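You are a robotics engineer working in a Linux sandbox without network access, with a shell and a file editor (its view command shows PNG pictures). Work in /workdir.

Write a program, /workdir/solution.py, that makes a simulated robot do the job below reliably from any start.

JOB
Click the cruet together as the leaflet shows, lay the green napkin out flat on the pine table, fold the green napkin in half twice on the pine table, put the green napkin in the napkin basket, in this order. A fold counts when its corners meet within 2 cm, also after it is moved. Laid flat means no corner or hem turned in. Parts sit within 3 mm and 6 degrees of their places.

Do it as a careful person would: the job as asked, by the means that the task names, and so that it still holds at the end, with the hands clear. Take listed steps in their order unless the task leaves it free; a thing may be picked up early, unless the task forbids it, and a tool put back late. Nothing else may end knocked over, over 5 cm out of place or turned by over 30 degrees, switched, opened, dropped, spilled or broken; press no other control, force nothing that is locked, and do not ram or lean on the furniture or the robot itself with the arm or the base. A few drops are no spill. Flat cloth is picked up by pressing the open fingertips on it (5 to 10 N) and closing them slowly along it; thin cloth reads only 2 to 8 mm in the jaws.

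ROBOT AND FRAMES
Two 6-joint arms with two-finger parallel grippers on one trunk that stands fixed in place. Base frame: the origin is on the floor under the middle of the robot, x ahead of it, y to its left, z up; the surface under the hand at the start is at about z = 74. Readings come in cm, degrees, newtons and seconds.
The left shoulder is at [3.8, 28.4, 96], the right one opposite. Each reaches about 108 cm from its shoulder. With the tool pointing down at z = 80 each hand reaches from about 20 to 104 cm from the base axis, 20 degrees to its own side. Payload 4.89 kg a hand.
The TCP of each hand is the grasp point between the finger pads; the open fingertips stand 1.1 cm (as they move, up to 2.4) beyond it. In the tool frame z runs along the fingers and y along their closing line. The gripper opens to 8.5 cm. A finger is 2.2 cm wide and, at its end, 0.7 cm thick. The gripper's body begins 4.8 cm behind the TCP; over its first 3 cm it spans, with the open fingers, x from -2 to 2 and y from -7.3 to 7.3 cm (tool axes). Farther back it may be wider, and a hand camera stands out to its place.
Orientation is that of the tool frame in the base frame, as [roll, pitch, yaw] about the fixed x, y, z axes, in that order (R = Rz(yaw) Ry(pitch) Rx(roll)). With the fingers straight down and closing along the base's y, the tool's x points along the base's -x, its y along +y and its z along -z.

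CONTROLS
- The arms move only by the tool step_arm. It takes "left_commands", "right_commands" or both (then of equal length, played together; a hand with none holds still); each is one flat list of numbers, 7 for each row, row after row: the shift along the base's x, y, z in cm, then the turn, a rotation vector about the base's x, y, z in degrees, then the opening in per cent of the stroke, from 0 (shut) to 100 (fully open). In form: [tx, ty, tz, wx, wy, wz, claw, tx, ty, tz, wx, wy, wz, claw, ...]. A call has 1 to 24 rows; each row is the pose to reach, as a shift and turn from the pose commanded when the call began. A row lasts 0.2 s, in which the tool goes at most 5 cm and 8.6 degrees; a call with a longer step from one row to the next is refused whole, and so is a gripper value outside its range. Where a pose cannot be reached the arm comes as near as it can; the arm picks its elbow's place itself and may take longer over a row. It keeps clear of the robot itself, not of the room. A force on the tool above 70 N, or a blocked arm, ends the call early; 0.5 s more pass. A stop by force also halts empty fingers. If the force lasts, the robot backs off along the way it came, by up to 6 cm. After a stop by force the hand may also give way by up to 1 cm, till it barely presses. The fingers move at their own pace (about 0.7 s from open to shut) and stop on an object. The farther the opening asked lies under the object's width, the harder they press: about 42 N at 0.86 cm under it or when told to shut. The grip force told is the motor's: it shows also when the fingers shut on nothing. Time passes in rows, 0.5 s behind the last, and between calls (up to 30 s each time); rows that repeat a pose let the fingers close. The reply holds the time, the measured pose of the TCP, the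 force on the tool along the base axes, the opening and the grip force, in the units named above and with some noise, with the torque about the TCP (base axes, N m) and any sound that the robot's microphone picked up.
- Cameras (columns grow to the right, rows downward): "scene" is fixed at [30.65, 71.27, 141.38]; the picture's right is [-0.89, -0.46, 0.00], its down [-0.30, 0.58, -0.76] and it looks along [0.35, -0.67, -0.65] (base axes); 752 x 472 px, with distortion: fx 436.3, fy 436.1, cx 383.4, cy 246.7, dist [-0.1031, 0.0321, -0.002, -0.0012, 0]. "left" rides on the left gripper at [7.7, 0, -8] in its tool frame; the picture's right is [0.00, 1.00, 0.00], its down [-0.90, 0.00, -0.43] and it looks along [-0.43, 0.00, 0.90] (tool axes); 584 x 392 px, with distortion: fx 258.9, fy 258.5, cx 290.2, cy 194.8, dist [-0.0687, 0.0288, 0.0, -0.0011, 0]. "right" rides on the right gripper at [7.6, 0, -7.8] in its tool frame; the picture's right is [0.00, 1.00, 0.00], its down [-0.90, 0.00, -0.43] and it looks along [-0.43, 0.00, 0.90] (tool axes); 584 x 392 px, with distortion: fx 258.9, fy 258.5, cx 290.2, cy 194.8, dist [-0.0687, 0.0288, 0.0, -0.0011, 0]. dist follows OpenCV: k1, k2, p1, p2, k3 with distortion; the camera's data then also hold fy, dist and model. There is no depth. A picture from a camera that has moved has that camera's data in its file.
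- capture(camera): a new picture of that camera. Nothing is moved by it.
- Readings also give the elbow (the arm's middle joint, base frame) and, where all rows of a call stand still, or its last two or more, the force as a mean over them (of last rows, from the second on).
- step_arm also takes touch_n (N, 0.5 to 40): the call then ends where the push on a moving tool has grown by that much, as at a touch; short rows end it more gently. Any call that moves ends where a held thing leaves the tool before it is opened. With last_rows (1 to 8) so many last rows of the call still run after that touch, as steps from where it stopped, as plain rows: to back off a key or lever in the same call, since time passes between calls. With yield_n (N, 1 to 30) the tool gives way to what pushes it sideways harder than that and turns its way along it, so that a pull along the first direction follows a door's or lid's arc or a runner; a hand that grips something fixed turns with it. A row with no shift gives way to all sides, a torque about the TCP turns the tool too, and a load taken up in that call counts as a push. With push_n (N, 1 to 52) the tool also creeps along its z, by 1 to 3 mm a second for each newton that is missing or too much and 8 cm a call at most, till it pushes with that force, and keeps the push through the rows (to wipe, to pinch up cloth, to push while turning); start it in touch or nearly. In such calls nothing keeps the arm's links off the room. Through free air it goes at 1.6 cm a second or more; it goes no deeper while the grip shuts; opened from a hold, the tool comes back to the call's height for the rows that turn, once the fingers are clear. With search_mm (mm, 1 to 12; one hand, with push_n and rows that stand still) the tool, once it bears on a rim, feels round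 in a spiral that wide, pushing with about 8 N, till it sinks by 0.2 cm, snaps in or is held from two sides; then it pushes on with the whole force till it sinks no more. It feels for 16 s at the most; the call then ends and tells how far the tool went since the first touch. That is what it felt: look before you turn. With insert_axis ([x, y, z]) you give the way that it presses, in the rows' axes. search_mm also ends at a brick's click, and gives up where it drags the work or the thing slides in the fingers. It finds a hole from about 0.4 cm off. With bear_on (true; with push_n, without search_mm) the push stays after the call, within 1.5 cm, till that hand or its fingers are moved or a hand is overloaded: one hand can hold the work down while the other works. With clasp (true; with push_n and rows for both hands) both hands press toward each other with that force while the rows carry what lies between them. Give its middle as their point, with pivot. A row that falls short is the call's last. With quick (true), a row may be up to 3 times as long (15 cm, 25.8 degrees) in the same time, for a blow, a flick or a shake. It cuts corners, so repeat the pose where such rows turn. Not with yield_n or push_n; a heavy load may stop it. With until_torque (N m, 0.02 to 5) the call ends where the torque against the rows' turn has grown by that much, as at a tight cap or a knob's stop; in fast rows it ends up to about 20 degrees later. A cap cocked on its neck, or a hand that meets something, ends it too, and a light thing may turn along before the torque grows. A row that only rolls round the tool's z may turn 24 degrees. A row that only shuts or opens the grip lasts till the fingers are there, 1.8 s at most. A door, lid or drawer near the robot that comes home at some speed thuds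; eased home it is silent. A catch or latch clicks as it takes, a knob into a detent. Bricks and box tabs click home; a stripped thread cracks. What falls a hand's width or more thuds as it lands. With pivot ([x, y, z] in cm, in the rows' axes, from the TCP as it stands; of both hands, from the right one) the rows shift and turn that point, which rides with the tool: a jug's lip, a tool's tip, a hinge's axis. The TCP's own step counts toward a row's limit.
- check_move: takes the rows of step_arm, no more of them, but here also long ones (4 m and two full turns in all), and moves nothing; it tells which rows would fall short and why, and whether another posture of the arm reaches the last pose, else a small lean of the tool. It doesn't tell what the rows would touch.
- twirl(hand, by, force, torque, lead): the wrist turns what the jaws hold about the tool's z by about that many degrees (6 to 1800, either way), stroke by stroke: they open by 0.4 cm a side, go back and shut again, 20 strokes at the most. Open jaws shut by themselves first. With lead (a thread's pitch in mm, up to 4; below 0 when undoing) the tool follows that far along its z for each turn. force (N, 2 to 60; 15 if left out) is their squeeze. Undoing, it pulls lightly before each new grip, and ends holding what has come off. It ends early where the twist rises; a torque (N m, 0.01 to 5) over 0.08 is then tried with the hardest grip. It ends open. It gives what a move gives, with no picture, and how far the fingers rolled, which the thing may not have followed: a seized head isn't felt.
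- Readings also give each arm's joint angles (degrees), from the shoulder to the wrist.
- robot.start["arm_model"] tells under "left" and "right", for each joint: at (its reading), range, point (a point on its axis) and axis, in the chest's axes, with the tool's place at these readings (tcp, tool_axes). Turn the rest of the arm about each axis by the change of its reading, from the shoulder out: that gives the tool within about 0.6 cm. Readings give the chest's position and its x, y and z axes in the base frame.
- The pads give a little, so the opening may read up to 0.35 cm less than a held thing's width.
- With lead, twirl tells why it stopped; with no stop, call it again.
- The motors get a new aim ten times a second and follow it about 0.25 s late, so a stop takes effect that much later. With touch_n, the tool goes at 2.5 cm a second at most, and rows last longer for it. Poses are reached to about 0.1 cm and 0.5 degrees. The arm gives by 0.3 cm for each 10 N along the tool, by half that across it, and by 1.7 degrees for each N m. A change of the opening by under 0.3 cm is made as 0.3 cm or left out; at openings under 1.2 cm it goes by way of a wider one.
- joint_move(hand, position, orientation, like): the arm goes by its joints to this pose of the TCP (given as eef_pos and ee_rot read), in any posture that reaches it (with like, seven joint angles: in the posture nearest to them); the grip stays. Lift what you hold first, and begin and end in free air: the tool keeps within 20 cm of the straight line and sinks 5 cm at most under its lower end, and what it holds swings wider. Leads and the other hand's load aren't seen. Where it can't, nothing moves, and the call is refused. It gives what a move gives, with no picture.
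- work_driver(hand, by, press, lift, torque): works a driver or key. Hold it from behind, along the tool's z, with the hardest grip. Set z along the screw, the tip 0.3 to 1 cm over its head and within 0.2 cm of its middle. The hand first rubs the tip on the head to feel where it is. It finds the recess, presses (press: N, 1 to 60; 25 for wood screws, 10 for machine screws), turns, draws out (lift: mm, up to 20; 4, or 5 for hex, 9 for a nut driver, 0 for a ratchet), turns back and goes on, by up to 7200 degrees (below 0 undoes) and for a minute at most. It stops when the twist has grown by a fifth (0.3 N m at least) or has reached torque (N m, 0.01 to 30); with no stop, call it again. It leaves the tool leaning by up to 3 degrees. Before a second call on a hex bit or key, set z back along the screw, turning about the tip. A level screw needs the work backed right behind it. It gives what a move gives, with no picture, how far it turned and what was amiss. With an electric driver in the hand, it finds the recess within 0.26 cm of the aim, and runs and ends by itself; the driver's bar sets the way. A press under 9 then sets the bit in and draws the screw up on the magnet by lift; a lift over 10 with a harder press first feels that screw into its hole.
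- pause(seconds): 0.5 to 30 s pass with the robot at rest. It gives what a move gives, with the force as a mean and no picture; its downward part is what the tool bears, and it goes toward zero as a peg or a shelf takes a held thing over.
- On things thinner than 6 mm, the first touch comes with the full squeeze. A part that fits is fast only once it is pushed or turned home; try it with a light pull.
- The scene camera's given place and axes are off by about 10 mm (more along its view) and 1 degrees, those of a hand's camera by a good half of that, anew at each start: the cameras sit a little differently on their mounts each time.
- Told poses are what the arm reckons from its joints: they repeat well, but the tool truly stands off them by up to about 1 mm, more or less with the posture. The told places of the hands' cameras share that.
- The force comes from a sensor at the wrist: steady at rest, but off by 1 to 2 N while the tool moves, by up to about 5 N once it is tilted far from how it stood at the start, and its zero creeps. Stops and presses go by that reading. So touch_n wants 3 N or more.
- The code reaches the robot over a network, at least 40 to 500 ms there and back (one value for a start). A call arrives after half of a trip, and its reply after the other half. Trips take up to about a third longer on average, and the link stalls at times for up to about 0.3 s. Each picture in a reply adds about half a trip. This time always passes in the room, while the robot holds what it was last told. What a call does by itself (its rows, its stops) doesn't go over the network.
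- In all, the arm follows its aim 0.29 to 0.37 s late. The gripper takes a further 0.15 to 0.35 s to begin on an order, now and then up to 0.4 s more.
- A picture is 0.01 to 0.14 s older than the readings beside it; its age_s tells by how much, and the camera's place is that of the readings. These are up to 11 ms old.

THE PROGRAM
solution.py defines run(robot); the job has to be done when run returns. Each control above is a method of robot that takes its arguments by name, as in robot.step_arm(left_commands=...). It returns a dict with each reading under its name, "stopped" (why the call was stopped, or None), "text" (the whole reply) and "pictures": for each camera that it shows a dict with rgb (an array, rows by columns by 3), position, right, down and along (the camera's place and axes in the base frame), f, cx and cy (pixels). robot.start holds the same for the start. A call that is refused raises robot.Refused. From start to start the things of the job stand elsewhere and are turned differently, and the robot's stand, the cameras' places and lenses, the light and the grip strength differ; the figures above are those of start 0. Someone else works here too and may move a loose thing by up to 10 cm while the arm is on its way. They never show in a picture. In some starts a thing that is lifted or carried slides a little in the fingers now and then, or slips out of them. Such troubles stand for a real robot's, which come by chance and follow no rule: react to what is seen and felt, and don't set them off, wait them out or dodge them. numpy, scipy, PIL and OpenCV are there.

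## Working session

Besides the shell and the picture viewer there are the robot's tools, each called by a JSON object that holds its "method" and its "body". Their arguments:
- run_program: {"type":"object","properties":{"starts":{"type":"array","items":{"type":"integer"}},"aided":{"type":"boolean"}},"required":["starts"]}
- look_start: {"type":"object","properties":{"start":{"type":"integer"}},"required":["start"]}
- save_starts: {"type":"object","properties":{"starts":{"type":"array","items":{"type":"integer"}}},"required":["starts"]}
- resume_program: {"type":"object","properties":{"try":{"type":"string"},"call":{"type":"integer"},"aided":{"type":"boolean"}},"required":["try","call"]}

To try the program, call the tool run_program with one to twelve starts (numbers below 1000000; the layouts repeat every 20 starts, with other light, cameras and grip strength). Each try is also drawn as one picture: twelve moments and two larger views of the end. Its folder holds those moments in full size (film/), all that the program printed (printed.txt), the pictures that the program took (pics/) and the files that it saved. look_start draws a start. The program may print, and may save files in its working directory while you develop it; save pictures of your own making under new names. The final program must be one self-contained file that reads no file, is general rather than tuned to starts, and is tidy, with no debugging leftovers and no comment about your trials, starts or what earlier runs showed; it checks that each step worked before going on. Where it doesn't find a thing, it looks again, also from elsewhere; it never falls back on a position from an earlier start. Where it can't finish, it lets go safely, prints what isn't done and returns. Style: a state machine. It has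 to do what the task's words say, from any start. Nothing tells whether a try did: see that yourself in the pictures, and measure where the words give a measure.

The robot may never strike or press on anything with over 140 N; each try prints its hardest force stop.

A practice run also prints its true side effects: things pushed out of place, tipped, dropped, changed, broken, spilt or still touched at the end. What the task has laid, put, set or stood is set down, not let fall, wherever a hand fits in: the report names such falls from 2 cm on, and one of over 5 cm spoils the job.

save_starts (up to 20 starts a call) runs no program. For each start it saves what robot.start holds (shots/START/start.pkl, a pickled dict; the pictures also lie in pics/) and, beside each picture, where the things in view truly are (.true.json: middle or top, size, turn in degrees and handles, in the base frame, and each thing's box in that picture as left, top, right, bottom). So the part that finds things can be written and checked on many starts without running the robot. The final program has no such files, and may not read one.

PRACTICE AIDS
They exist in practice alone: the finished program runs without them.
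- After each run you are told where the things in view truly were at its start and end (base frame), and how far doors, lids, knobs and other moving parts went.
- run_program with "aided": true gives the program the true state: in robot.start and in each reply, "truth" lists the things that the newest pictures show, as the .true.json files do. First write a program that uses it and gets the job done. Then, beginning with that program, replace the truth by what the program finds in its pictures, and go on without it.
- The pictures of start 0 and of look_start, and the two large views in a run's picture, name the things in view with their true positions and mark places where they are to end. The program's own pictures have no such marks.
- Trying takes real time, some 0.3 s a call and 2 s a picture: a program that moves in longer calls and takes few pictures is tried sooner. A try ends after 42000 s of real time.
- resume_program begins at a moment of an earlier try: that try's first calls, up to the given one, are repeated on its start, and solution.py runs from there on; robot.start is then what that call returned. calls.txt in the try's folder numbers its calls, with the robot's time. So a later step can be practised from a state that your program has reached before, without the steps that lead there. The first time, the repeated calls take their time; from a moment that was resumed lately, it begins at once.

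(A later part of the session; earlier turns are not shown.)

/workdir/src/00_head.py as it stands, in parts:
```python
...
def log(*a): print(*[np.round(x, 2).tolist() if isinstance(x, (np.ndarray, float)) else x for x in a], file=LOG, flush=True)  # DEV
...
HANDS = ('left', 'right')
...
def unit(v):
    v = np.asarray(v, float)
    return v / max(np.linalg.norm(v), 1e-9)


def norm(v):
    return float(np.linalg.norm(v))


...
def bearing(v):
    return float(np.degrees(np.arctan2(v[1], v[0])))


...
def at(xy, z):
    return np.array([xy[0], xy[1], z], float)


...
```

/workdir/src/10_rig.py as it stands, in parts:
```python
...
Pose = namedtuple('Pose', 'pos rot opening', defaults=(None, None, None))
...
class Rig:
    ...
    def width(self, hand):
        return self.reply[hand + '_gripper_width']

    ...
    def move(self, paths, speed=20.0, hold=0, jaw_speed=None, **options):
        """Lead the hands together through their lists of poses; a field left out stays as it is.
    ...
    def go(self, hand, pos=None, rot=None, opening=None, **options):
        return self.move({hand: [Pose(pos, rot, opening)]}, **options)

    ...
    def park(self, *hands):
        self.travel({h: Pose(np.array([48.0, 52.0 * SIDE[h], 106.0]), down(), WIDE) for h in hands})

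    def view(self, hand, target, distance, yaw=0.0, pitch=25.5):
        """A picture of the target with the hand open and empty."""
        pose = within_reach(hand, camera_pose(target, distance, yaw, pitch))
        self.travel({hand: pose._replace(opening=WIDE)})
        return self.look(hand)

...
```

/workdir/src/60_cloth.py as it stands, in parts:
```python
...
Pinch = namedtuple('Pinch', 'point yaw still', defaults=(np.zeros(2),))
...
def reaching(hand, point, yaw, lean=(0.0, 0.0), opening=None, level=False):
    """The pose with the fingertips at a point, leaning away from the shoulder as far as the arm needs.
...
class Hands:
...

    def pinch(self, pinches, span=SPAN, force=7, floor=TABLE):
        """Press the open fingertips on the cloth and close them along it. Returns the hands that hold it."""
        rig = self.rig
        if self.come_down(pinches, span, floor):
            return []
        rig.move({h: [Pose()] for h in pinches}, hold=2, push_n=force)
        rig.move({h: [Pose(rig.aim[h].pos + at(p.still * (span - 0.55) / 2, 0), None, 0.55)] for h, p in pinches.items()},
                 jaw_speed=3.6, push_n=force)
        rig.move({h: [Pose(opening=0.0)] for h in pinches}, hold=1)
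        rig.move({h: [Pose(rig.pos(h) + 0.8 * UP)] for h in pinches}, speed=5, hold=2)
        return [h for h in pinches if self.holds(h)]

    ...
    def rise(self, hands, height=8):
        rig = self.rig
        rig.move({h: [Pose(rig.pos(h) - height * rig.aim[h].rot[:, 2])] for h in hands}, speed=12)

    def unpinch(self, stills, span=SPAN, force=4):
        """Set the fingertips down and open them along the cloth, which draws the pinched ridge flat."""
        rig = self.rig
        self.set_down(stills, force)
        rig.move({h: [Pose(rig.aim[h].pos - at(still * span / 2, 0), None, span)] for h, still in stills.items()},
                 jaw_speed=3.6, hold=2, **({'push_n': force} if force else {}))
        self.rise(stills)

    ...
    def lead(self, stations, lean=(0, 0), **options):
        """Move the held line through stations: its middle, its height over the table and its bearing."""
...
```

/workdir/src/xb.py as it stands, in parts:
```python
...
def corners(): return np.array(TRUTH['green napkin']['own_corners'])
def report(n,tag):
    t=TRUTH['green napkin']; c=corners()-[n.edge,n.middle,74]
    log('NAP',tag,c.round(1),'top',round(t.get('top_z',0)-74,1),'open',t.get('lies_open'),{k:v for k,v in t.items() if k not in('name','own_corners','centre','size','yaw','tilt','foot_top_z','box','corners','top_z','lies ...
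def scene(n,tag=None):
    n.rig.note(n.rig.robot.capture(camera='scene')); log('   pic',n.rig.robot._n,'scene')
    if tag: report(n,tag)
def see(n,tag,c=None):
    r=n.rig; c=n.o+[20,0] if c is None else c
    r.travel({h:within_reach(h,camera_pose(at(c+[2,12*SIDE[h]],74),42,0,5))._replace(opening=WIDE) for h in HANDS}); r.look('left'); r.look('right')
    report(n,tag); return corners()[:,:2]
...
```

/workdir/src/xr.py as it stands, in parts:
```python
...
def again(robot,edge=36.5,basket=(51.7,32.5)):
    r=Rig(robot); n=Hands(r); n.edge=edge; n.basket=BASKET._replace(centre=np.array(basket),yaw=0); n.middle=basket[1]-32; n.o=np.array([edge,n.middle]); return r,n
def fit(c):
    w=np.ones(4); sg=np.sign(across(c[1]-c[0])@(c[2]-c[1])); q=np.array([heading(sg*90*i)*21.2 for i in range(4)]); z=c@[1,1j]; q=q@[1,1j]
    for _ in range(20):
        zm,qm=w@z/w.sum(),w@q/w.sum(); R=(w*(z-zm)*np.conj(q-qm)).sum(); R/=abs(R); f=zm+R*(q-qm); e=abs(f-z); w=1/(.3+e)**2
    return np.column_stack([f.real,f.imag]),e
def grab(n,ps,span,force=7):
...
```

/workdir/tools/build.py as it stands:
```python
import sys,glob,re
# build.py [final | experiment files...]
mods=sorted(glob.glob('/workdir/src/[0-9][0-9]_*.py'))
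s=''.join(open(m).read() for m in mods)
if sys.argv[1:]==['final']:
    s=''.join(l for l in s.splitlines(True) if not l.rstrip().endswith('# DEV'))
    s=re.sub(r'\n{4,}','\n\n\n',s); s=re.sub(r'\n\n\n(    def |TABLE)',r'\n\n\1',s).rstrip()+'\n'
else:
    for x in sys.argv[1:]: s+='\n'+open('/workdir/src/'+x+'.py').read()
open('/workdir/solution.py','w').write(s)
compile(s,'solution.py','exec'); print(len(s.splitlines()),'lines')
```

```bash
cd /workdir && ls runs | tail -3 && cat runs/017_start3/log.txt | cut -c1-260
```

```text
016_start8
016_start9
017_start3
   pic 2 scene
NAP flat [[3.1, -12.1, 0.1], [6.7, 17.2, 0.1], [35.7, 13.1, 0.3], [32.4, -15.4, 0.1]] top 1.0 open 1.0 {}
[[2.97, -12.26], [6.59, 17.5], [36.35, 13.89], [32.73, -15.88]] [0.2, 0.32, 1.02, 0.58]
#3 t=306.2 l [58.71, 21.62, 86.31] F[0.3, -0.2, 0.1] w4.52 g0.0 r [53.75, -18.92, 86.32] F[0.0, -0.1, 0.8] w4.47 g0.0   
#4 t=308.2 l [57.84, 14.61, 76.83] F[-0.1, -0.1, 0.2] w4.52 g0.1 r [54.55, -11.93, 76.85] F[-0.9, -0.4, 1.1] w4.47 g0.2   
#5 t=309.6 l [57.83, 14.6, 76.32] F[0.1, 0.6, 4.6] w4.55 g0.8 r [54.58, -11.94, 76.45] F[-1.0, -0.2, 0.8] w4.47 g0.0 push_n  
#6 t=313.7 l [57.86, 14.58, 76.56] F[1.2, 0.8, 7.0] w0.43 g0.0 r [54.57, -11.98, 76.63] F[-0.1, -0.1, 4.4] w0.49 g0.6 push_n  
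#7 t=315.4 l [57.89, 14.56, 76.56] F[-0.5, 0.8, 7.0] w0.2 g28.9 r [54.58, -11.97, 76.62] F[-2.1, 0.0, 5.2] w0.2 g30.0   
#8 t=317.9 l [57.83, 14.69, 77.17] F[0.0, -0.4, -0.1] w0.2 g30.0 r [54.58, -11.95, 77.23] F[-1.0, 0.3, 0.8] w0.2 g29.9   
PINCH 0 4.5 {'left': 0.2, 'right': 0.2}
#9 t=323.5 l [33.48, 13.93, 93.43] F[0.1, -0.1, -0.1] w0.2 g29.9 r [33.5, -13.0, 93.38] F[-0.4, -0.6, 0.7] w0.2 g29.6   
   pic 10 scene
NAP lifted [[-5.1, -14.8, 4.0], [-3.0, 14.4, 4.1], [-2.7, 14.5, 4.1], [-4.6, -14.4, 4.0]] top 18.8 open 0.1 {}
#11 t=329.3 l [60.5, 13.95, 77.38] F[-0.1, 0.2, 0.1] w0.2 g30.0 r [60.49, -12.96, 77.42] F[-0.9, -0.2, 1.0] w0.2 g30.1   
   pic 12 scene
NAP put [[11.0, -14.8, 0.2], [11.1, 14.5, 0.1], [12.0, 14.8, 0.2], [11.2, -14.6, 0.1]] top 2.7 open 0.47 {}
#13 t=331.4 l [60.49, 13.96, 77.4] F[-0.4, -0.1, 0.2] w1.59 g0.2 r [60.5, -12.96, 77.43] F[-0.9, 0.0, 1.1] w1.59 g0.0   
#14 t=332.9 l [60.46, 13.96, 83.45] F[0.1, -0.2, -0.2] w1.59 g0.2 r [60.48, -12.96, 83.47] F[-0.8, -0.3, 0.4] w1.59 g0.0   
#15 t=336.8 l [50.72, 12.49, 104.86] F[0.5, -0.1, -0.1] w8.53 g0.1 r [50.79, -11.58, 104.85] F[-0.4, 0.0, 0.6] w8.53 g0.1   
   pic 16 left
   pic 17 right
NAP fold1 [[11.0, -14.8, 0.2], [11.1, 14.5, 0.1], [11.9, 14.8, 0.2], [11.2, -14.6, 0.1]] top 0.8 open 0.52 {}
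#18 t=340.5 l [47.97, 52.01, 106.07] F[0.0, 0.1, 0.1] w8.53 g0.0   
#19 t=343.7 r [49.67, -10.45, 76.91] F[-0.5, -0.7, 0.9] w4.47 g0.1   
#20 t=345.1 r [49.69, -10.46, 76.61] F[-1.1, -0.3, 1.4] w4.47 g0.1 push_n  
#21 t=349.4 r [49.74, -10.46, 76.67] F[-0.8, 0.1, 6.0] w0.81 g0.1 push_n  
#22 t=355.4 r [49.7, -10.47, 76.66] F[0.2, -0.3, 5.3] w0.23 g7.3   
#23 t=356.9 r [49.61, -10.48, 77.39] F[-0.7, -0.4, 0.7] w0.23 g7.4   
PINCH 0 4.5 {'right': 0.23}
#24 t=358.5 r [49.61, -10.48, 77.4] F[-0.8, -0.2, 0.5] w4.55 g0.1   
#25 t=359.8 r [49.6, -10.49, 81.32] F[-0.2, -0.4, 1.1] w4.55 g0.0   
#26 t=361.4 r [49.72, -10.46, 76.76] F[-0.3, 0.1, 2.0] w5.05 g0.0   
#27 t=362.8 r [49.74, -10.47, 76.39] F[-1.0, 0.2, 0.9] w5.08 g0.1 push_n  
#28 t=367.3 r [49.73, -10.47, 76.64] F[-1.7, -0.3, 7.9] w0.61 g3.9 push_n  
#29 t=373.3 r [49.73, -10.47, 76.64] F[-1.5, -0.4, 8.4] w0.61 g4.2   
#30 t=375.4 r [49.65, -10.5, 77.32] F[-0.1, -0.1, 0.1] w0.29 g29.2   
PINCH 1 4.5 {'right': 0.29}
#31 t=377.3 r [49.66, -10.49, 82.36] F[-1.0, -0.4, -0.3] w0.29 g29.8   
   pic 32 scene
NAP lifted test [[10.7, -11.1, 6.2], [8.5, 8.9, 0.1], [10.7, 10.7, 0.4], [11.0, -12.3, 4.4]] top 9.7 open 0.43 {}
#33 t=379.4 r [49.68, -10.47, 76.8] F[-0.9, -0.9, 1.6] w0.29 g30.1   
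#34 t=380.7 r [49.66, -10.49, 76.7] F[-0.9, -0.5, 1.7] w0.29 g29.2 push_n  
#35 t=383.7 r [49.66, -10.48, 76.28] F[-1.1, -0.5, 1.4] w5.57 g0.1 push_n  
#36 t=385.3 r [49.62, -10.51, 84.27] F[-0.9, 0.0, 0.2] w5.57 g0.1   
   pic 37 scene
NAP put test [[10.4, -12.4, 0.2], [9.0, 10.5, 0.1], [11.1, 12.3, 0.4], [11.1, -14.3, 0.1]] top 3.9 open 0.46 {}
#38 t=389.1 r [48.02, -51.97, 106.02] F[-1.0, -0.2, 0.0] w8.53 g0.1   
#39 t=392.5 l [49.5, 7.1, 86.41] F[0.0, 0.0, -0.2] w6.53 g0.1   
#40 t=394.3 l [49.54, 7.19, 76.5] F[0.1, -0.4, 0.2] w6.53 g0.1   
#41 t=395.8 l [49.55, 7.13, 75.89] F[-3.2, 0.8, 16.2] w6.73 g4.7 push_n  
#42 t=401.1 l [49.7, 7.16, 76.61] F[-0.7, 1.0, 12.1] w0.49 g0.1 push_n  
#43 t=402.7 l [49.7, 7.13, 76.61] F[0.1, 0.8, 11.7] w0.29 g29.6   
#44 t=404.3 l [49.53, 7.15, 77.14] F[0.1, 0.6, -0.4] w0.29 g30.0   
PINCH 0 6.5 {'left': 0.29}
#45 t=406.2 l [49.53, 7.13, 82.16] F[0.1, -0.2, -0.5] w0.29 g30.2   
   pic 46 scene
NAP lifted test [[9.3, -11.6, 0.1], [9.3, 7.7, 4.3], [10.5, 7.8, 2.2], [10.3, -13.0, 0.1]] top 8.4 open 0.38 {}
#47 t=408.4 l [49.62, 7.11, 76.96] F[0.3, -0.9, 3.6] w0.29 g29.9   
#48 t=409.6 l [49.57, 7.12, 76.79] F[0.4, -0.4, 1.6] w0.29 g29.9 push_n  
#49 t=415.3 l [49.57, 7.1, 75.61] F[-0.9, 0.5, 4.8] w7.6 g1.5 push_n  
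#50 t=416.9 l [49.58, 7.16, 83.6] F[0.0, -0.2, 0.0] w7.57 g0.1   
   pic 51 scene
NAP put test [[8.6, -11.4, 0.1], [8.6, 10.0, 0.1], [9.7, 7.1, 0.1], [9.1, -12.0, 0.1]] top 3.9 open 0.38 {}
#52 t=420.7 l [47.92, 51.98, 105.98] F[0.0, -0.4, 0.1] w8.53 g0.1   
#53 t=423.8 l [50.74, 12.45, 104.74] F[0.0, 0.0, 0.0] w8.53 g0.1 r [50.81, -11.47, 104.8] F[-0.3, -0.6, 0.3] w8.53 g0.0   
   pic 54 left
   pic 55 right
NAP end [[8.6, -11.4, 0.1], [8.6, 10.0, 0.1], [9.7, 7.1, 0.1], [9.1, -12.0, 0.1]] top 3.9 open 0.38 {}
```

View /workdir/runs/017_start3/film.png

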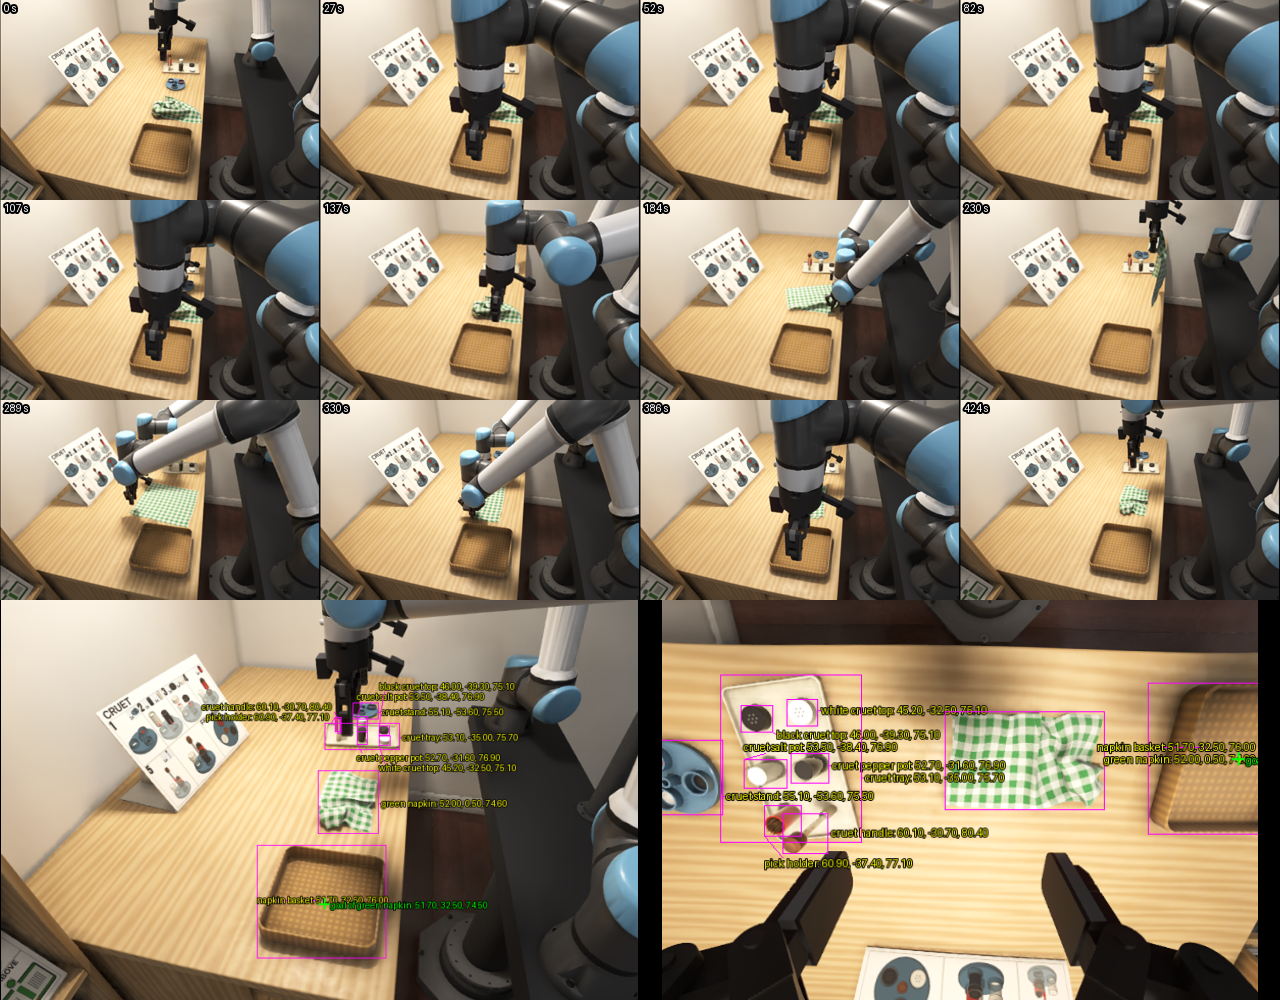

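```bash
cd /workdir && ls -la --time-style=full-iso runs/017_start3 | head
cat > src/x13.py <<'E'
def one(n,h,st,yaw,**k):
    return n.rig.move({h:[reaching(h,at(p,74+z),yaw) for p,z in st]},**k)
def gaps(tag):
    c=corners()[:,:2]; log('GAP',tag,np.array([norm(p-q) for p,q in combinations(c,2)]))
@guarded
def run(robot):
    import time; t0=time.time(); log('T0',t0)
    r,n=again(robot); o=n.o; scene(n,'flat'); f,e=fit(corners()[:,:2])
    mids=sorted([(f[i]+f[i-1])/2 for i in range(4)],key=lambda p:p[1]); b,a=mids[0],mids[-1]; u=unit(a-b); an=bearing(u)
    if not grab(n,{'left':Pinch(a-1.6*u,an-180),'right':Pinch(b+1.6*u,an)},4.5): return
    n.lead([(n.centre,15,n.angle),(o+2*X,15,90)],speed=12,hold=1)
    n.lead([(o+20*X,1.5,90),(o+28*X,1,90)],speed=10); scene(n,'put')
    r.move({h:[Pose(opening=1.6)] for h in HANDS},hold=2); n.rise(HANDS,6)
    c=see(n,'fold1'); gaps('1'); r.park('right'); h='left'
    k=np.array([(c[:,0].mean()+o[0]+28.5)/2,c[:,1].mean()])
    if not grab(n,{h:Pinch(k,0)},5.5,10): return
    one(n,h,[(k,15),(k-16*Y,15)],0,speed=10,hold=2); scene(n,'lifted')
    one(n,h,[(k+2*Y,1.5),(k+12*Y,1)],0,speed=10); scene(n,'put')
    r.go(h,opening=1.6,hold=2); n.rise([h],6)
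    c=see(n,'fold2'); gaps('2'); r.park('right')
    k=k+10*Y
    if not grab(n,{h:Pinch(k,0)},5.5,10): return
    bc=n.basket.centre
    one(n,h,[(k-4*Y,8),(k-8*Y,16),(bc-15*Y,16)],0,speed=10,hold=2); scene(n,'lifted')
    one(n,h,[(bc-9*Y,7),(bc+2*Y,4),(bc+7.5*Y,1.5)],0,speed=10); scene(n,'put')
    r.go(h,opening=1.6,hold=2); n.rise([h],8)
    c=see(n,'basket',bc-10*Y); gaps('3'); log('T',time.time()-t0)
E
python3 tools/build.py xb xr x13
```

```text
total 1740
drwxr-xr-x  4 agent agent    4096 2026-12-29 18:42:22.945996289 +0000 .
drwxr-xr-x 81 agent agent    4096 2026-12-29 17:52:35.898130434 +0000 ..
-rw-r--r--  1 agent agent    4270 1970-01-01 00:00:00.000000000 +0000 calls.txt
drwxr-xr-x  2 agent agent    4096 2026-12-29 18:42:22.929996290 +0000 film
-rw-r--r--  1 agent agent 1690798 1970-01-01 00:00:00.000000000 +0000 film.png
-rw-r--r--  1 agent agent    5033 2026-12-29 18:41:11.097999516 +0000 log.txt
drwxr-xr-x  2 agent agent    4096 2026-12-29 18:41:11.080873710 +0000 pics
-rw-r--r--  1 agent agent       0 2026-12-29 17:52:36.512249772 +0000 printed.txt
-rw-r--r--  1 agent agent   57099 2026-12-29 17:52:35.910645430 +0000 solution.py
1206 lines
```

{"method": "resume_program", "body": {"try": "015_start3", "call": 160, "aided": true}}

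```text
start 3: the program ran to its end; ended at 410 s after 47 calls; force stops 0; side effects: none; picture: runs/018_start3/film.png
truly, at the start (base frame, cm): cruet stand middle [53.6, -14.8, 75.5], turned 118.0 degrees; cruet salt pot middle [53.5, -38.4, 76.9], turned -83.0 degrees; cruet pepper pot middle [52.7, -31.6, 76.9], turned -83.0 degrees; pick holder middle [60.9, -37.4, 77.1], turned -83.0 degrees; cruet handle middle [60.1, -30.7, 80.4], turned -83.0 degrees; white cruet top middle [45.2, -32.5, 75.1], turned -83.0 degrees; black cruet top middle [46.0, -39.3, 75.1], turned -83.0 degrees; green napkin middle [52.0, 8.2, 75.6], its own corners [[62.2, 11.2, 75.0], [58.3, 0.2, 74.1], [56.8, 0.4, 77.2], [37.0, 13.9, 74.1]], 38% lying open; pine table top [77.5, -20.5, 74.0], turned -90.0 degrees; linen basket top [51.7, 32.5, 74.5], turned -90.0 degrees; cruet tray middle [53.1, -35.0, 75.7], turned -83.0 degrees; napkin basket middle [51.7, 32.5, 76.0], turned -90.0 degrees
truly, at the end (base frame, cm): cruet pepper pot middle [52.7, -31.6, 76.9], turned -83.0 degrees; pick holder middle [60.9, -37.4, 77.1], turned -83.0 degrees; cruet handle middle [60.1, -30.7, 80.4], turned -83.0 degrees; white cruet top middle [45.2, -32.5, 75.1], turned -83.0 degrees; black cruet top middle [46.0, -39.3, 75.1], turned -83.0 degrees; green napkin middle [52.3, 32.8, 75.3], its own corners [[43.3, 31.4, 74.8], [42.4, 33.4, 74.6], [54.2, 22.1, 78.4], [58.3, 22.1, 77.1]], 32% lying open; pine table top [77.5, -20.5, 74.0], turned -90.0 degrees; linen basket top [51.7, 32.5, 74.5], turned -90.0 degrees; napkin basket middle [51.7, 32.5, 76.0], turned -90.0 degrees
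```

```bash
cd /workdir && grep -E "NAP|GAP|PINCH|pic|^T|Trace|short|meet" runs/018_start3/log.txt | cut -c1-200
```

```text
T0 1798571035.59
   pic 2 scene
NAP flat [[3.1, -12.1, 0.1], [6.7, 17.2, 0.1], [35.7, 13.1, 0.3], [32.4, -15.4, 0.1]] top 1.0 open 1.0 {}
PINCH 0 4.5 {'left': 0.2, 'right': 0.2}
   pic 11 scene
NAP put [[15.0, -14.9, 0.2], [15.1, 14.6, 0.1], [16.1, 14.7, 0.3], [15.3, -14.5, 0.1]] top 2.7 open 0.47 {}
   pic 15 left
   pic 16 right
NAP fold1 [[15.0, -14.8, 0.2], [15.1, 14.5, 0.1], [16.1, 14.7, 0.3], [15.3, -14.5, 0.1]] top 1.8 open 0.51 {}
GAP 1 [29.3, 29.52, 0.42, 1.02, 29.0, 29.21]
PINCH 0 5.5 {'left': 0.2}
   pic 25 scene
NAP lifted [[15.4, -15.9, 1.6], [15.5, -14.3, 2.1], [24.4, -3.7, 0.3], [26.1, -17.3, 0.1]] top 16.6 open 0.19 {}
   pic 27 scene
NAP put [[14.0, -0.6, 0.1], [15.3, -0.4, 0.1], [24.6, 2.6, 0.1], [29.0, -8.2, 0.1]] top 4.6 open 0.33 {}
   pic 31 left
   pic 32 right
NAP fold2 [[14.0, -0.6, 0.1], [15.3, -0.4, 0.1], [24.6, 2.6, 0.1], [29.0, -8.2, 0.1]] top 4.5 open 0.34 {}
GAP 2 [1.32, 11.07, 16.82, 9.77, 15.76, 11.66]
PINCH 0 5.5 {'left': 0.2}
   pic 41 scene
NAP lifted [[7.6, 12.8, 8.2], [7.7, 14.0, 8.6], [20.5, 18.3, 0.1], [20.1, 8.4, 0.1]] top 17.8 open 0.13 {}
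   pic 43 scene
NAP put [[7.1, 30.9, 0.7], [6.0, 32.9, 0.9], [17.7, 21.6, 4.4], [21.7, 21.6, 3.1]] top 4.8 open 0.31 {}
   pic 47 left
   pic 48 right
NAP basket [[6.8, 30.9, 0.8], [5.9, 32.9, 0.6], [17.7, 21.6, 4.4], [21.8, 21.6, 3.1]] top 4.7 open 0.32 {}
GAP 3 [2.19, 14.33, 17.65, 16.34, 19.51, 4.1]
T 1011.17
```

```bash
cd /workdir && grep -E "^#(2[0-4]|3[5-9]) " runs/018_start3/log.txt | cut -c1-150; ls runs/018_start3/pics | head -30; cat tools/mont.py | head -30
```

```text
#20 t=348.8 l [58.41, 0.45, 76.1] F[-2.9, 0.1, 14.1] w5.63 g3.4 push_n  
#21 t=352.2 l [58.49, 0.5, 76.57] F[0.3, 2.2, 10.9] w0.43 g0.1 push_n  
#22 t=353.6 l [58.49, 0.51, 76.56] F[0.0, 2.2, 10.9] w0.2 g30.1   
#23 t=355.3 l [58.37, 0.58, 77.14] F[0.3, 0.0, -0.2] w0.2 g29.9   
#24 t=359.8 l [58.45, -15.55, 91.32] F[-0.2, 0.1, 0.1] w0.2 g29.1   
#35 t=379.3 l [58.46, 10.45, 76.65] F[0.1, -0.3, 0.7] w5.48 g0.1   
#36 t=380.7 l [58.51, 10.38, 76.13] F[-2.6, -0.1, 12.9] w5.63 g3.9 push_n  
#37 t=384.1 l [58.55, 10.42, 76.61] F[0.7, -1.2, 8.9] w0.72 g4.5 push_n  
#38 t=390.2 l [58.55, 10.41, 76.61] F[0.3, -1.3, 8.9] w0.72 g5.2   
#39 t=392.3 l [58.43, 10.42, 77.18] F[0.1, 0.4, 0.3] w0.2 g29.7   
196_scene.json
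196_scene.png
206_scene.json
206_scene.png
210_left.json
210_left.png
211_right.json
211_right.png
221_scene.json
221_scene.png
223_scene.json
223_scene.png
227_left.json
227_left.png
228_right.json
228_right.png
238_scene.json
238_scene.png
240_scene.json
240_scene.png
244_left.json
244_left.png
245_right.json
245_right.png
import sys,cv2,glob,numpy as np,os
# usage: mont.py run cols scale names...
run=glob.glob(f'runs/{sys.argv[1]}*')[0]; cols=int(sys.argv[2]); s=float(sys.argv[3])
fs=[]
for n in sys.argv[4:]: fs+=sorted(glob.glob(f'{run}/pics/{n}*.png')) or sorted(glob.glob(f'{run}/{n}*.png'))
ims=[]
for f in fs:
    im=cv2.imread(f); k=s*584/im.shape[1]; im=cv2.resize(im,None,fx=k,fy=k,interpolation=cv2.INTER_AREA if k<1 else cv2.INTER_CUBIC)
    cv2.putText(im,os.path.basename(f)[:-4],(4,14),0,.5,(255,255,0),1); ims.append(im)
H=max(i.shape[0] for i in ims); W=max(i.shape[1] for i in ims)
ims=[cv2.copyMakeBorder(i,0,H-i.shape[0],0,W-i.shape[1],0) for i in ims]
while len(ims)%cols: ims.append(ims[0]*0)
cv2.imwrite('v/a.png',np.vstack([np.hstack(ims[i:i+cols]) for i in range(0,len(ims),cols)]))
```

```bash
cd /workdir && python3 - <<'E'
import cv2,numpy as np
R='runs/018_start3/pics/'
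def c(f,box,s): 
    im=cv2.imread(f); x0,y0,x1,y1=box; return cv2.resize(im[y0:y1,x0:x1],(400,300),interpolation=cv2.INTER_CUBIC)
a=[c(R+'210_left.png',(140,20,440,245),1),c(R+'221_scene.png',(280,90,500,255),1),c(R+'227_left.png',(140,20,440,245),1),
 c(R+'244_left.png',(200,20,500,245),1),c('runs/017_start3/pics/'+sorted(f for f in __import__('os').listdir('runs/017_start3/pics') if f.endswith('left.png'))[-1],(140,20,440,245),1),c(R+'206_scene.png',(280,110,500,275),1)]
cv2.imwrite('v/a.png',np.vstack([np.hstack(a[:3]),np.hstack(a[3:])]))
E
```

```text
(no output)
```

View /workdir/v/a.png

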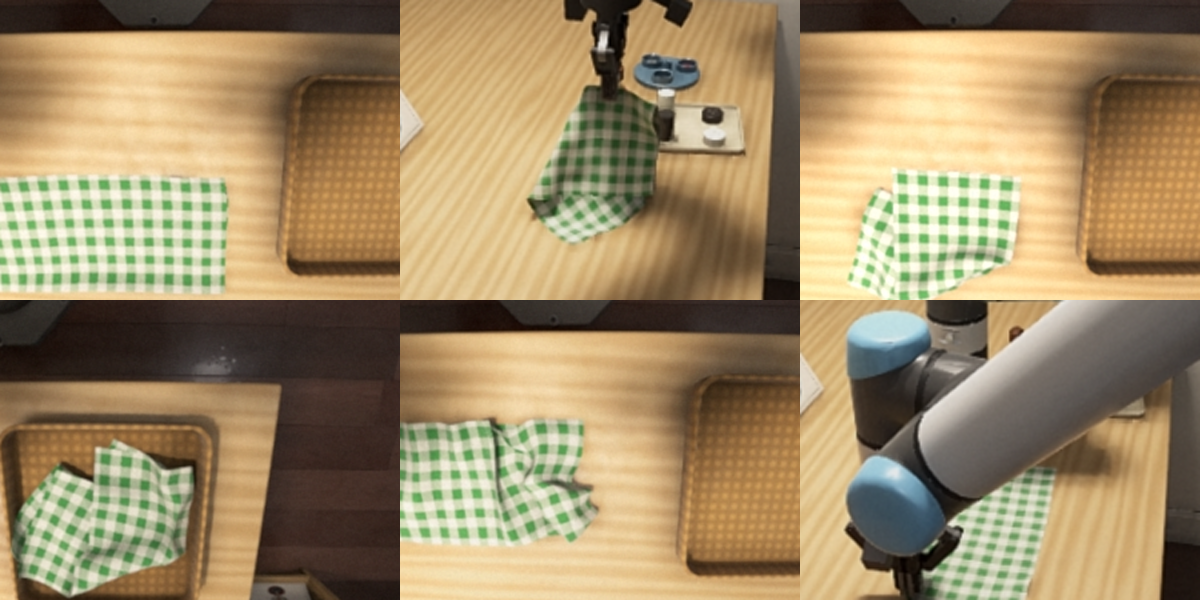

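```bash
cd /workdir
sed -i 's/def pinch(self, pinches, span=SPAN, force=7, floor=TABLE):/def pinch(self, pinches, span=SPAN, force=7, floor=TABLE, pace=3.6):/; s/jaw_speed=3.6, push_n=force)/jaw_speed=pace, push_n=force)/' src/60_cloth.py
cat > src/x14.py <<'E'
def one(n,h,st,yaw,**k):
    return n.rig.move({h:[reaching(h,at(p,74+z),yaw) for p,z in st]},**k)
def gaps(tag):
    c=corners()[:,:2]; log('GAP',tag,np.array([norm(p-q) for p,q in combinations(c,2)]))
@guarded
def run(robot):
    r,n=again(robot); o=n.o; scene(n,'flat'); f,e=fit(corners()[:,:2])
    mids=sorted([(f[i]+f[i-1])/2 for i in range(4)],key=lambda p:p[1]); b,a=mids[0],mids[-1]; u=unit(a-b); an=bearing(u)
    if not grab(n,{'left':Pinch(a-1.6*u,an-180),'right':Pinch(b+1.6*u,an)},4.5): return
    n.lead([(n.centre,15,n.angle),(o+2*X,15,90),(o+20*X,1.5,90),(o+28*X,1,90)],speed=12)
    r.move({h:[Pose(opening=1.6)] for h in HANDS},hold=2); n.rise(HANDS,6); r.park('right'); scene(n,'fold1'); h='left'
    for sp,fo,pace in ((8,10,1.8),(8,25,1.8),(8,4,3.6),(6.5,12,3.6)):
        c=corners()[:,:2]; k=np.array([(c[:,0].mean()+o[0]+28.5)/2,c[:,1].mean()])
        n.pinch({h:Pinch(k,0)},sp,fo,pace=pace); log('PINCH',sp,fo,pace,r.width(h)); scene(n,'pinched')
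        if r.width(h)>.26: break
        n.unpinch({h:Z2},span=8.3); scene(n,'undone')
    else: return
    one(n,h,[(k,15),(k-16*Y,15)],0,speed=10,hold=2); scene(n,'lifted')
    one(n,h,[(k+2*Y,1.5),(k+12*Y,1)],0,speed=10); scene(n,'put')
    r.go(h,opening=2.5,hold=2); n.rise([h],6); r.view(h,at(k+6*Y,74),22,0,25); report(n,'fold2'); gaps('2')
    k=k+11.5*Y
    n.pinch({h:Pinch(k,0)},4.5,7); log('PINCH',r.width(h))
    bc=n.basket.centre
    one(n,h,[(k-4*Y,8),(k-8*Y,16),(bc-15*Y,16)],0,speed=10,hold=2); scene(n,'lifted')
    one(n,h,[(bc-9*Y,7),(bc+2*Y,4),(bc+7.5*Y,1.5)],0,speed=10); scene(n,'put')
    r.go(h,opening=2,hold=2); n.rise([h],8); r.view(h,at(bc,74),25,0,25); report(n,'basket'); gaps('3')
E
python3 tools/build.py xb xr x14
```

```text
1205 lines
```

{"method": "resume_program", "body": {"try": "015_start3", "call": 160, "aided": true}}

```text
start 3: the program ran to its end; ended at 528 s after 53 calls; force stops 0; side effects: none; picture: runs/019_start3/film.png
truly, at the start (base frame, cm): cruet stand middle [53.6, -14.8, 75.5], turned 118.0 degrees; cruet salt pot middle [53.5, -38.4, 76.9], turned -83.0 degrees; cruet pepper pot middle [52.7, -31.6, 76.9], turned -83.0 degrees; pick holder middle [60.9, -37.4, 77.1], turned -83.0 degrees; cruet handle middle [60.1, -30.7, 80.4], turned -83.0 degrees; white cruet top middle [45.2, -32.5, 75.1], turned -83.0 degrees; black cruet top middle [46.0, -39.3, 75.1], turned -83.0 degrees; green napkin middle [52.0, 8.2, 75.6], its own corners [[62.2, 11.2, 75.0], [58.3, 0.2, 74.1], [56.8, 0.4, 77.2], [37.0, 13.9, 74.1]], 38% lying open; pine table top [77.5, -20.5, 74.0], turned -90.0 degrees; linen basket top [51.7, 32.5, 74.5], turned -90.0 degrees; cruet tray middle [53.1, -35.0,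 75.7], turned -83.0 degrees; napkin basket middle [51.7, 32.5, 76.0], turned -90.0 degrees
truly, at the end (base frame, cm): cruet stand middle [55.1, -53.6, 75.5], turned 114.0 degrees; cruet salt pot middle [53.5, -38.4, 76.9], turned -83.0 degrees; cruet pepper pot middle [52.7, -31.6, 76.9], turned -83.0 degrees; pick holder middle [60.9, -37.4, 77.1], turned -83.0 degrees; cruet handle middle [60.1, -30.7, 80.4], turned -83.0 degrees; white cruet top middle [45.2, -32.5, 75.1], turned -83.0 degrees; black cruet top middle [46.0, -39.3, 75.1], turned -83.0 degrees; green napkin middle [52.3, 37.6, 75.6], its own corners [[45.5, 31.1, 74.8], [46.3, 32.0, 74.6], [43.1, 33.4, 74.6], [45.6, 31.5, 74.7]], 22% lying open; pine table top [77.5, -20.5, 74.0], turned -90.0 degrees; linen basket top [51.7, 32.5, 74.5], turned -90.0 degrees; napkin basket middle [51.7, 32.5, 76.0], turned -90.0 degrees; cruet tray middle [53.1, -35.0, 75.7], turned -83.0 degrees
```

```bash
cd /workdir && grep -E "NAP|GAP|PINCH|^T|Trace|short|meet|push_n" runs/019_start3/log.txt | cut -c1-130; ls runs/019_start3/pics/*.png | xargs -n1 basename | tr '\n' ' '
```

```text
NAP flat [[3.1, -12.1, 0.1], [6.7, 17.2, 0.1], [35.7, 13.1, 0.3], [32.4, -15.4, 0.1]] top 1.0 open 1.0 {}
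#5 t=309.6 l [57.83, 14.6, 76.32] F[0.1, 0.6, 4.6] w4.55 g0.8 r [54.58, -11.94, 76.45] F[-1.0, -0.2, 0.8] w4.47 g0.0 push_n  
#6 t=319.7 l [57.85, 14.6, 76.57] F[-0.3, -1.3, 6.8] w0.61 g1.4 r [54.56, -11.95, 76.61] F[-1.9, -1.3, 8.0] w0.43 g0.1 push_n  
PINCH 0 4.5 {'left': 0.2, 'right': 0.2}
NAP fold1 [[15.0, -14.9, 0.1], [15.0, 14.5, 0.1], [16.0, 14.7, 0.3], [15.4, -14.6, 0.1]] top 1.9 open 0.5 {}
#17 t=345.6 l [58.45, 0.41, 75.36] F[-2.7, 1.2, 12.5] w8.21 g5.2 push_n  
#18 t=352.6 l [58.47, 0.35, 76.61] F[0.6, -0.6, 10.1] w1.13 g20.3 push_n  
PINCH 8 10 1.8 0.23
NAP pinched [[14.6, -11.1, 0.1], [13.0, 8.1, 0.1], [13.3, 9.2, 0.2], [15.2, -11.1, 0.1]] top 4.3 open 0.36 {}
#23 t=358.7 l [58.41, 0.51, 76.98] F[-0.3, 0.4, 4.0] w0.23 g29.8 push_n  
#24 t=365.2 l [58.35, 0.43, 75.32] F[-0.4, 0.0, 5.2] w8.32 g0.9 push_n  
NAP undone [[14.7, -12.5, 0.1], [12.5, 10.5, 0.1], [13.0, 11.4, 0.2], [15.1, -12.3, 0.1]] top 3.5 open 0.46 {}
#28 t=371.0 l [57.84, -0.29, 75.21] F[-0.6, 0.0, 19.6] w8.41 g10.1 push_n  
#29 t=476.9 l [57.85, -0.31, 72.61] F[-2.9, -0.8, 24.4] w8.79 g0.8 push_n  
PINCH 8 25 1.8 8.61
NAP pinched [[14.5, -9.0, 0.1], [13.0, 7.7, 0.2], [13.3, 8.6, 0.2], [14.9, -8.7, 0.1]] top 4.0 open 0.35 {}
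NAP lifted [[14.5, -9.6, 0.2], [13.0, 8.3, 0.2], [13.3, 8.8, 0.3], [14.8, -9.3, 0.1]] top 6.6 open 0.37 {}
NAP put [[15.1, 0.6, 0.2], [12.9, 17.7, 0.2], [12.2, 17.2, 0.1], [15.5, 1.0, 0.1]] top 5.6 open 0.34 {}
NAP fold2 [[15.2, 0.5, 0.2], [12.8, 18.0, 0.1], [12.1, 17.3, 0.1], [15.5, 1.0, 0.1]] top 5.7 open 0.34 {}
GAP 2 [17.66, 17.08, 0.58, 0.99, 17.21, 16.65]
#43 t=501.7 l [57.7, 11.32, 76.32] F[-1.4, 0.2, 7.2] w4.55 g0.6 push_n  
#44 t=505.1 l [57.66, 11.27, 76.61] F[0.2, -0.6, 6.6] w0.52 g3.7 push_n  
PINCH 0.29
NAP lifted [[8.5, 15.9, 7.4], [8.6, 17.7, 7.7], [6.0, 18.3, 10.0], [8.9, 15.9, 7.5]] top 20.9 open 0.09 {}
NAP put [[8.9, 30.8, 0.8], [9.8, 31.6, 0.6], [6.6, 33.0, 0.7], [9.1, 31.1, 0.7]] top 6.5 open 0.2 {}
NAP basket [[9.0, 30.6, 0.8], [9.8, 31.5, 0.6], [6.6, 32.9, 0.6], [9.1, 31.0, 0.7]] top 5.2 open 0.22 {}
GAP 3 [1.2, 3.32, 0.41, 3.49, 0.86, 3.14]
196_scene.png 210_scene.png 217_scene.png 222_scene.png 229_scene.png 231_scene.png 233_scene.png 237_left.png 246_scene.png 248_scene.png 252_left.png 
```

```bash
cd /workdir && cat > tools/crop.py <<'E'
import sys,cv2,glob,numpy as np
# crop.py run cols name[:x0:y0:w] ... -> v/a.png, 400x300 tiles
run=glob.glob(f'runs/{sys.argv[1]}*')[0]; cols=int(sys.argv[2]); ims=[]
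for s in sys.argv[3:]:
    p=s.split(':'); f=sorted(glob.glob(f'{run}/pics/{p[0]}*.png'))[0]; im=cv2.imread(f)
    x,y,w=map(int,p[1:]) if len(p)>1 else ((290,110,200) if 'scene' in f else (120,20,340))
    t=cv2.resize(im[y:y+w*3//4,x:x+w],(400,300),interpolation=cv2.INTER_CUBIC); cv2.putText(t,p[0],(4,14),0,.5,(255,255,0),1); ims.append(t)
while len(ims)%cols: ims.append(ims[0]*0)
cv2.imwrite('v/a.png',np.vstack([np.hstack(ims[i:i+cols]) for i in range(0,len(ims),cols)]))
E
python3 tools/crop.py 019 3 217:300:140:140 222:300:140:140 237 246:290:150:200 248:290:200:200 252; grep -E "^#(1[6-9]|2[0-1]|3[0-1]) " runs/019_start3/log.txt | cut -c1-200
```

```text
#16 t=344.1 l [58.41, 0.45, 76.0] F[0.1, 0.1, 0.2] w8.0 g0.1   
#17 t=345.6 l [58.45, 0.41, 75.36] F[-2.7, 1.2, 12.5] w8.21 g5.2 push_n  
#18 t=352.6 l [58.47, 0.35, 76.61] F[0.6, -0.6, 10.1] w1.13 g20.3 push_n  
#19 t=353.8 l [58.47, 0.35, 76.61] F[0.4, -0.5, 9.6] w1.13 g20.1   
#20 t=356.1 l [58.39, 0.49, 77.09] F[0.3, -0.1, -0.3] w0.23 g30.6   
#30 t=482.9 l [57.85, -0.31, 72.61] F[-3.1, -0.6, 23.8] w8.79 g0.1   
#31 t=484.5 l [57.71, -0.22, 73.08] F[1.2, -0.9, 7.3] w8.61 g2.1   
```

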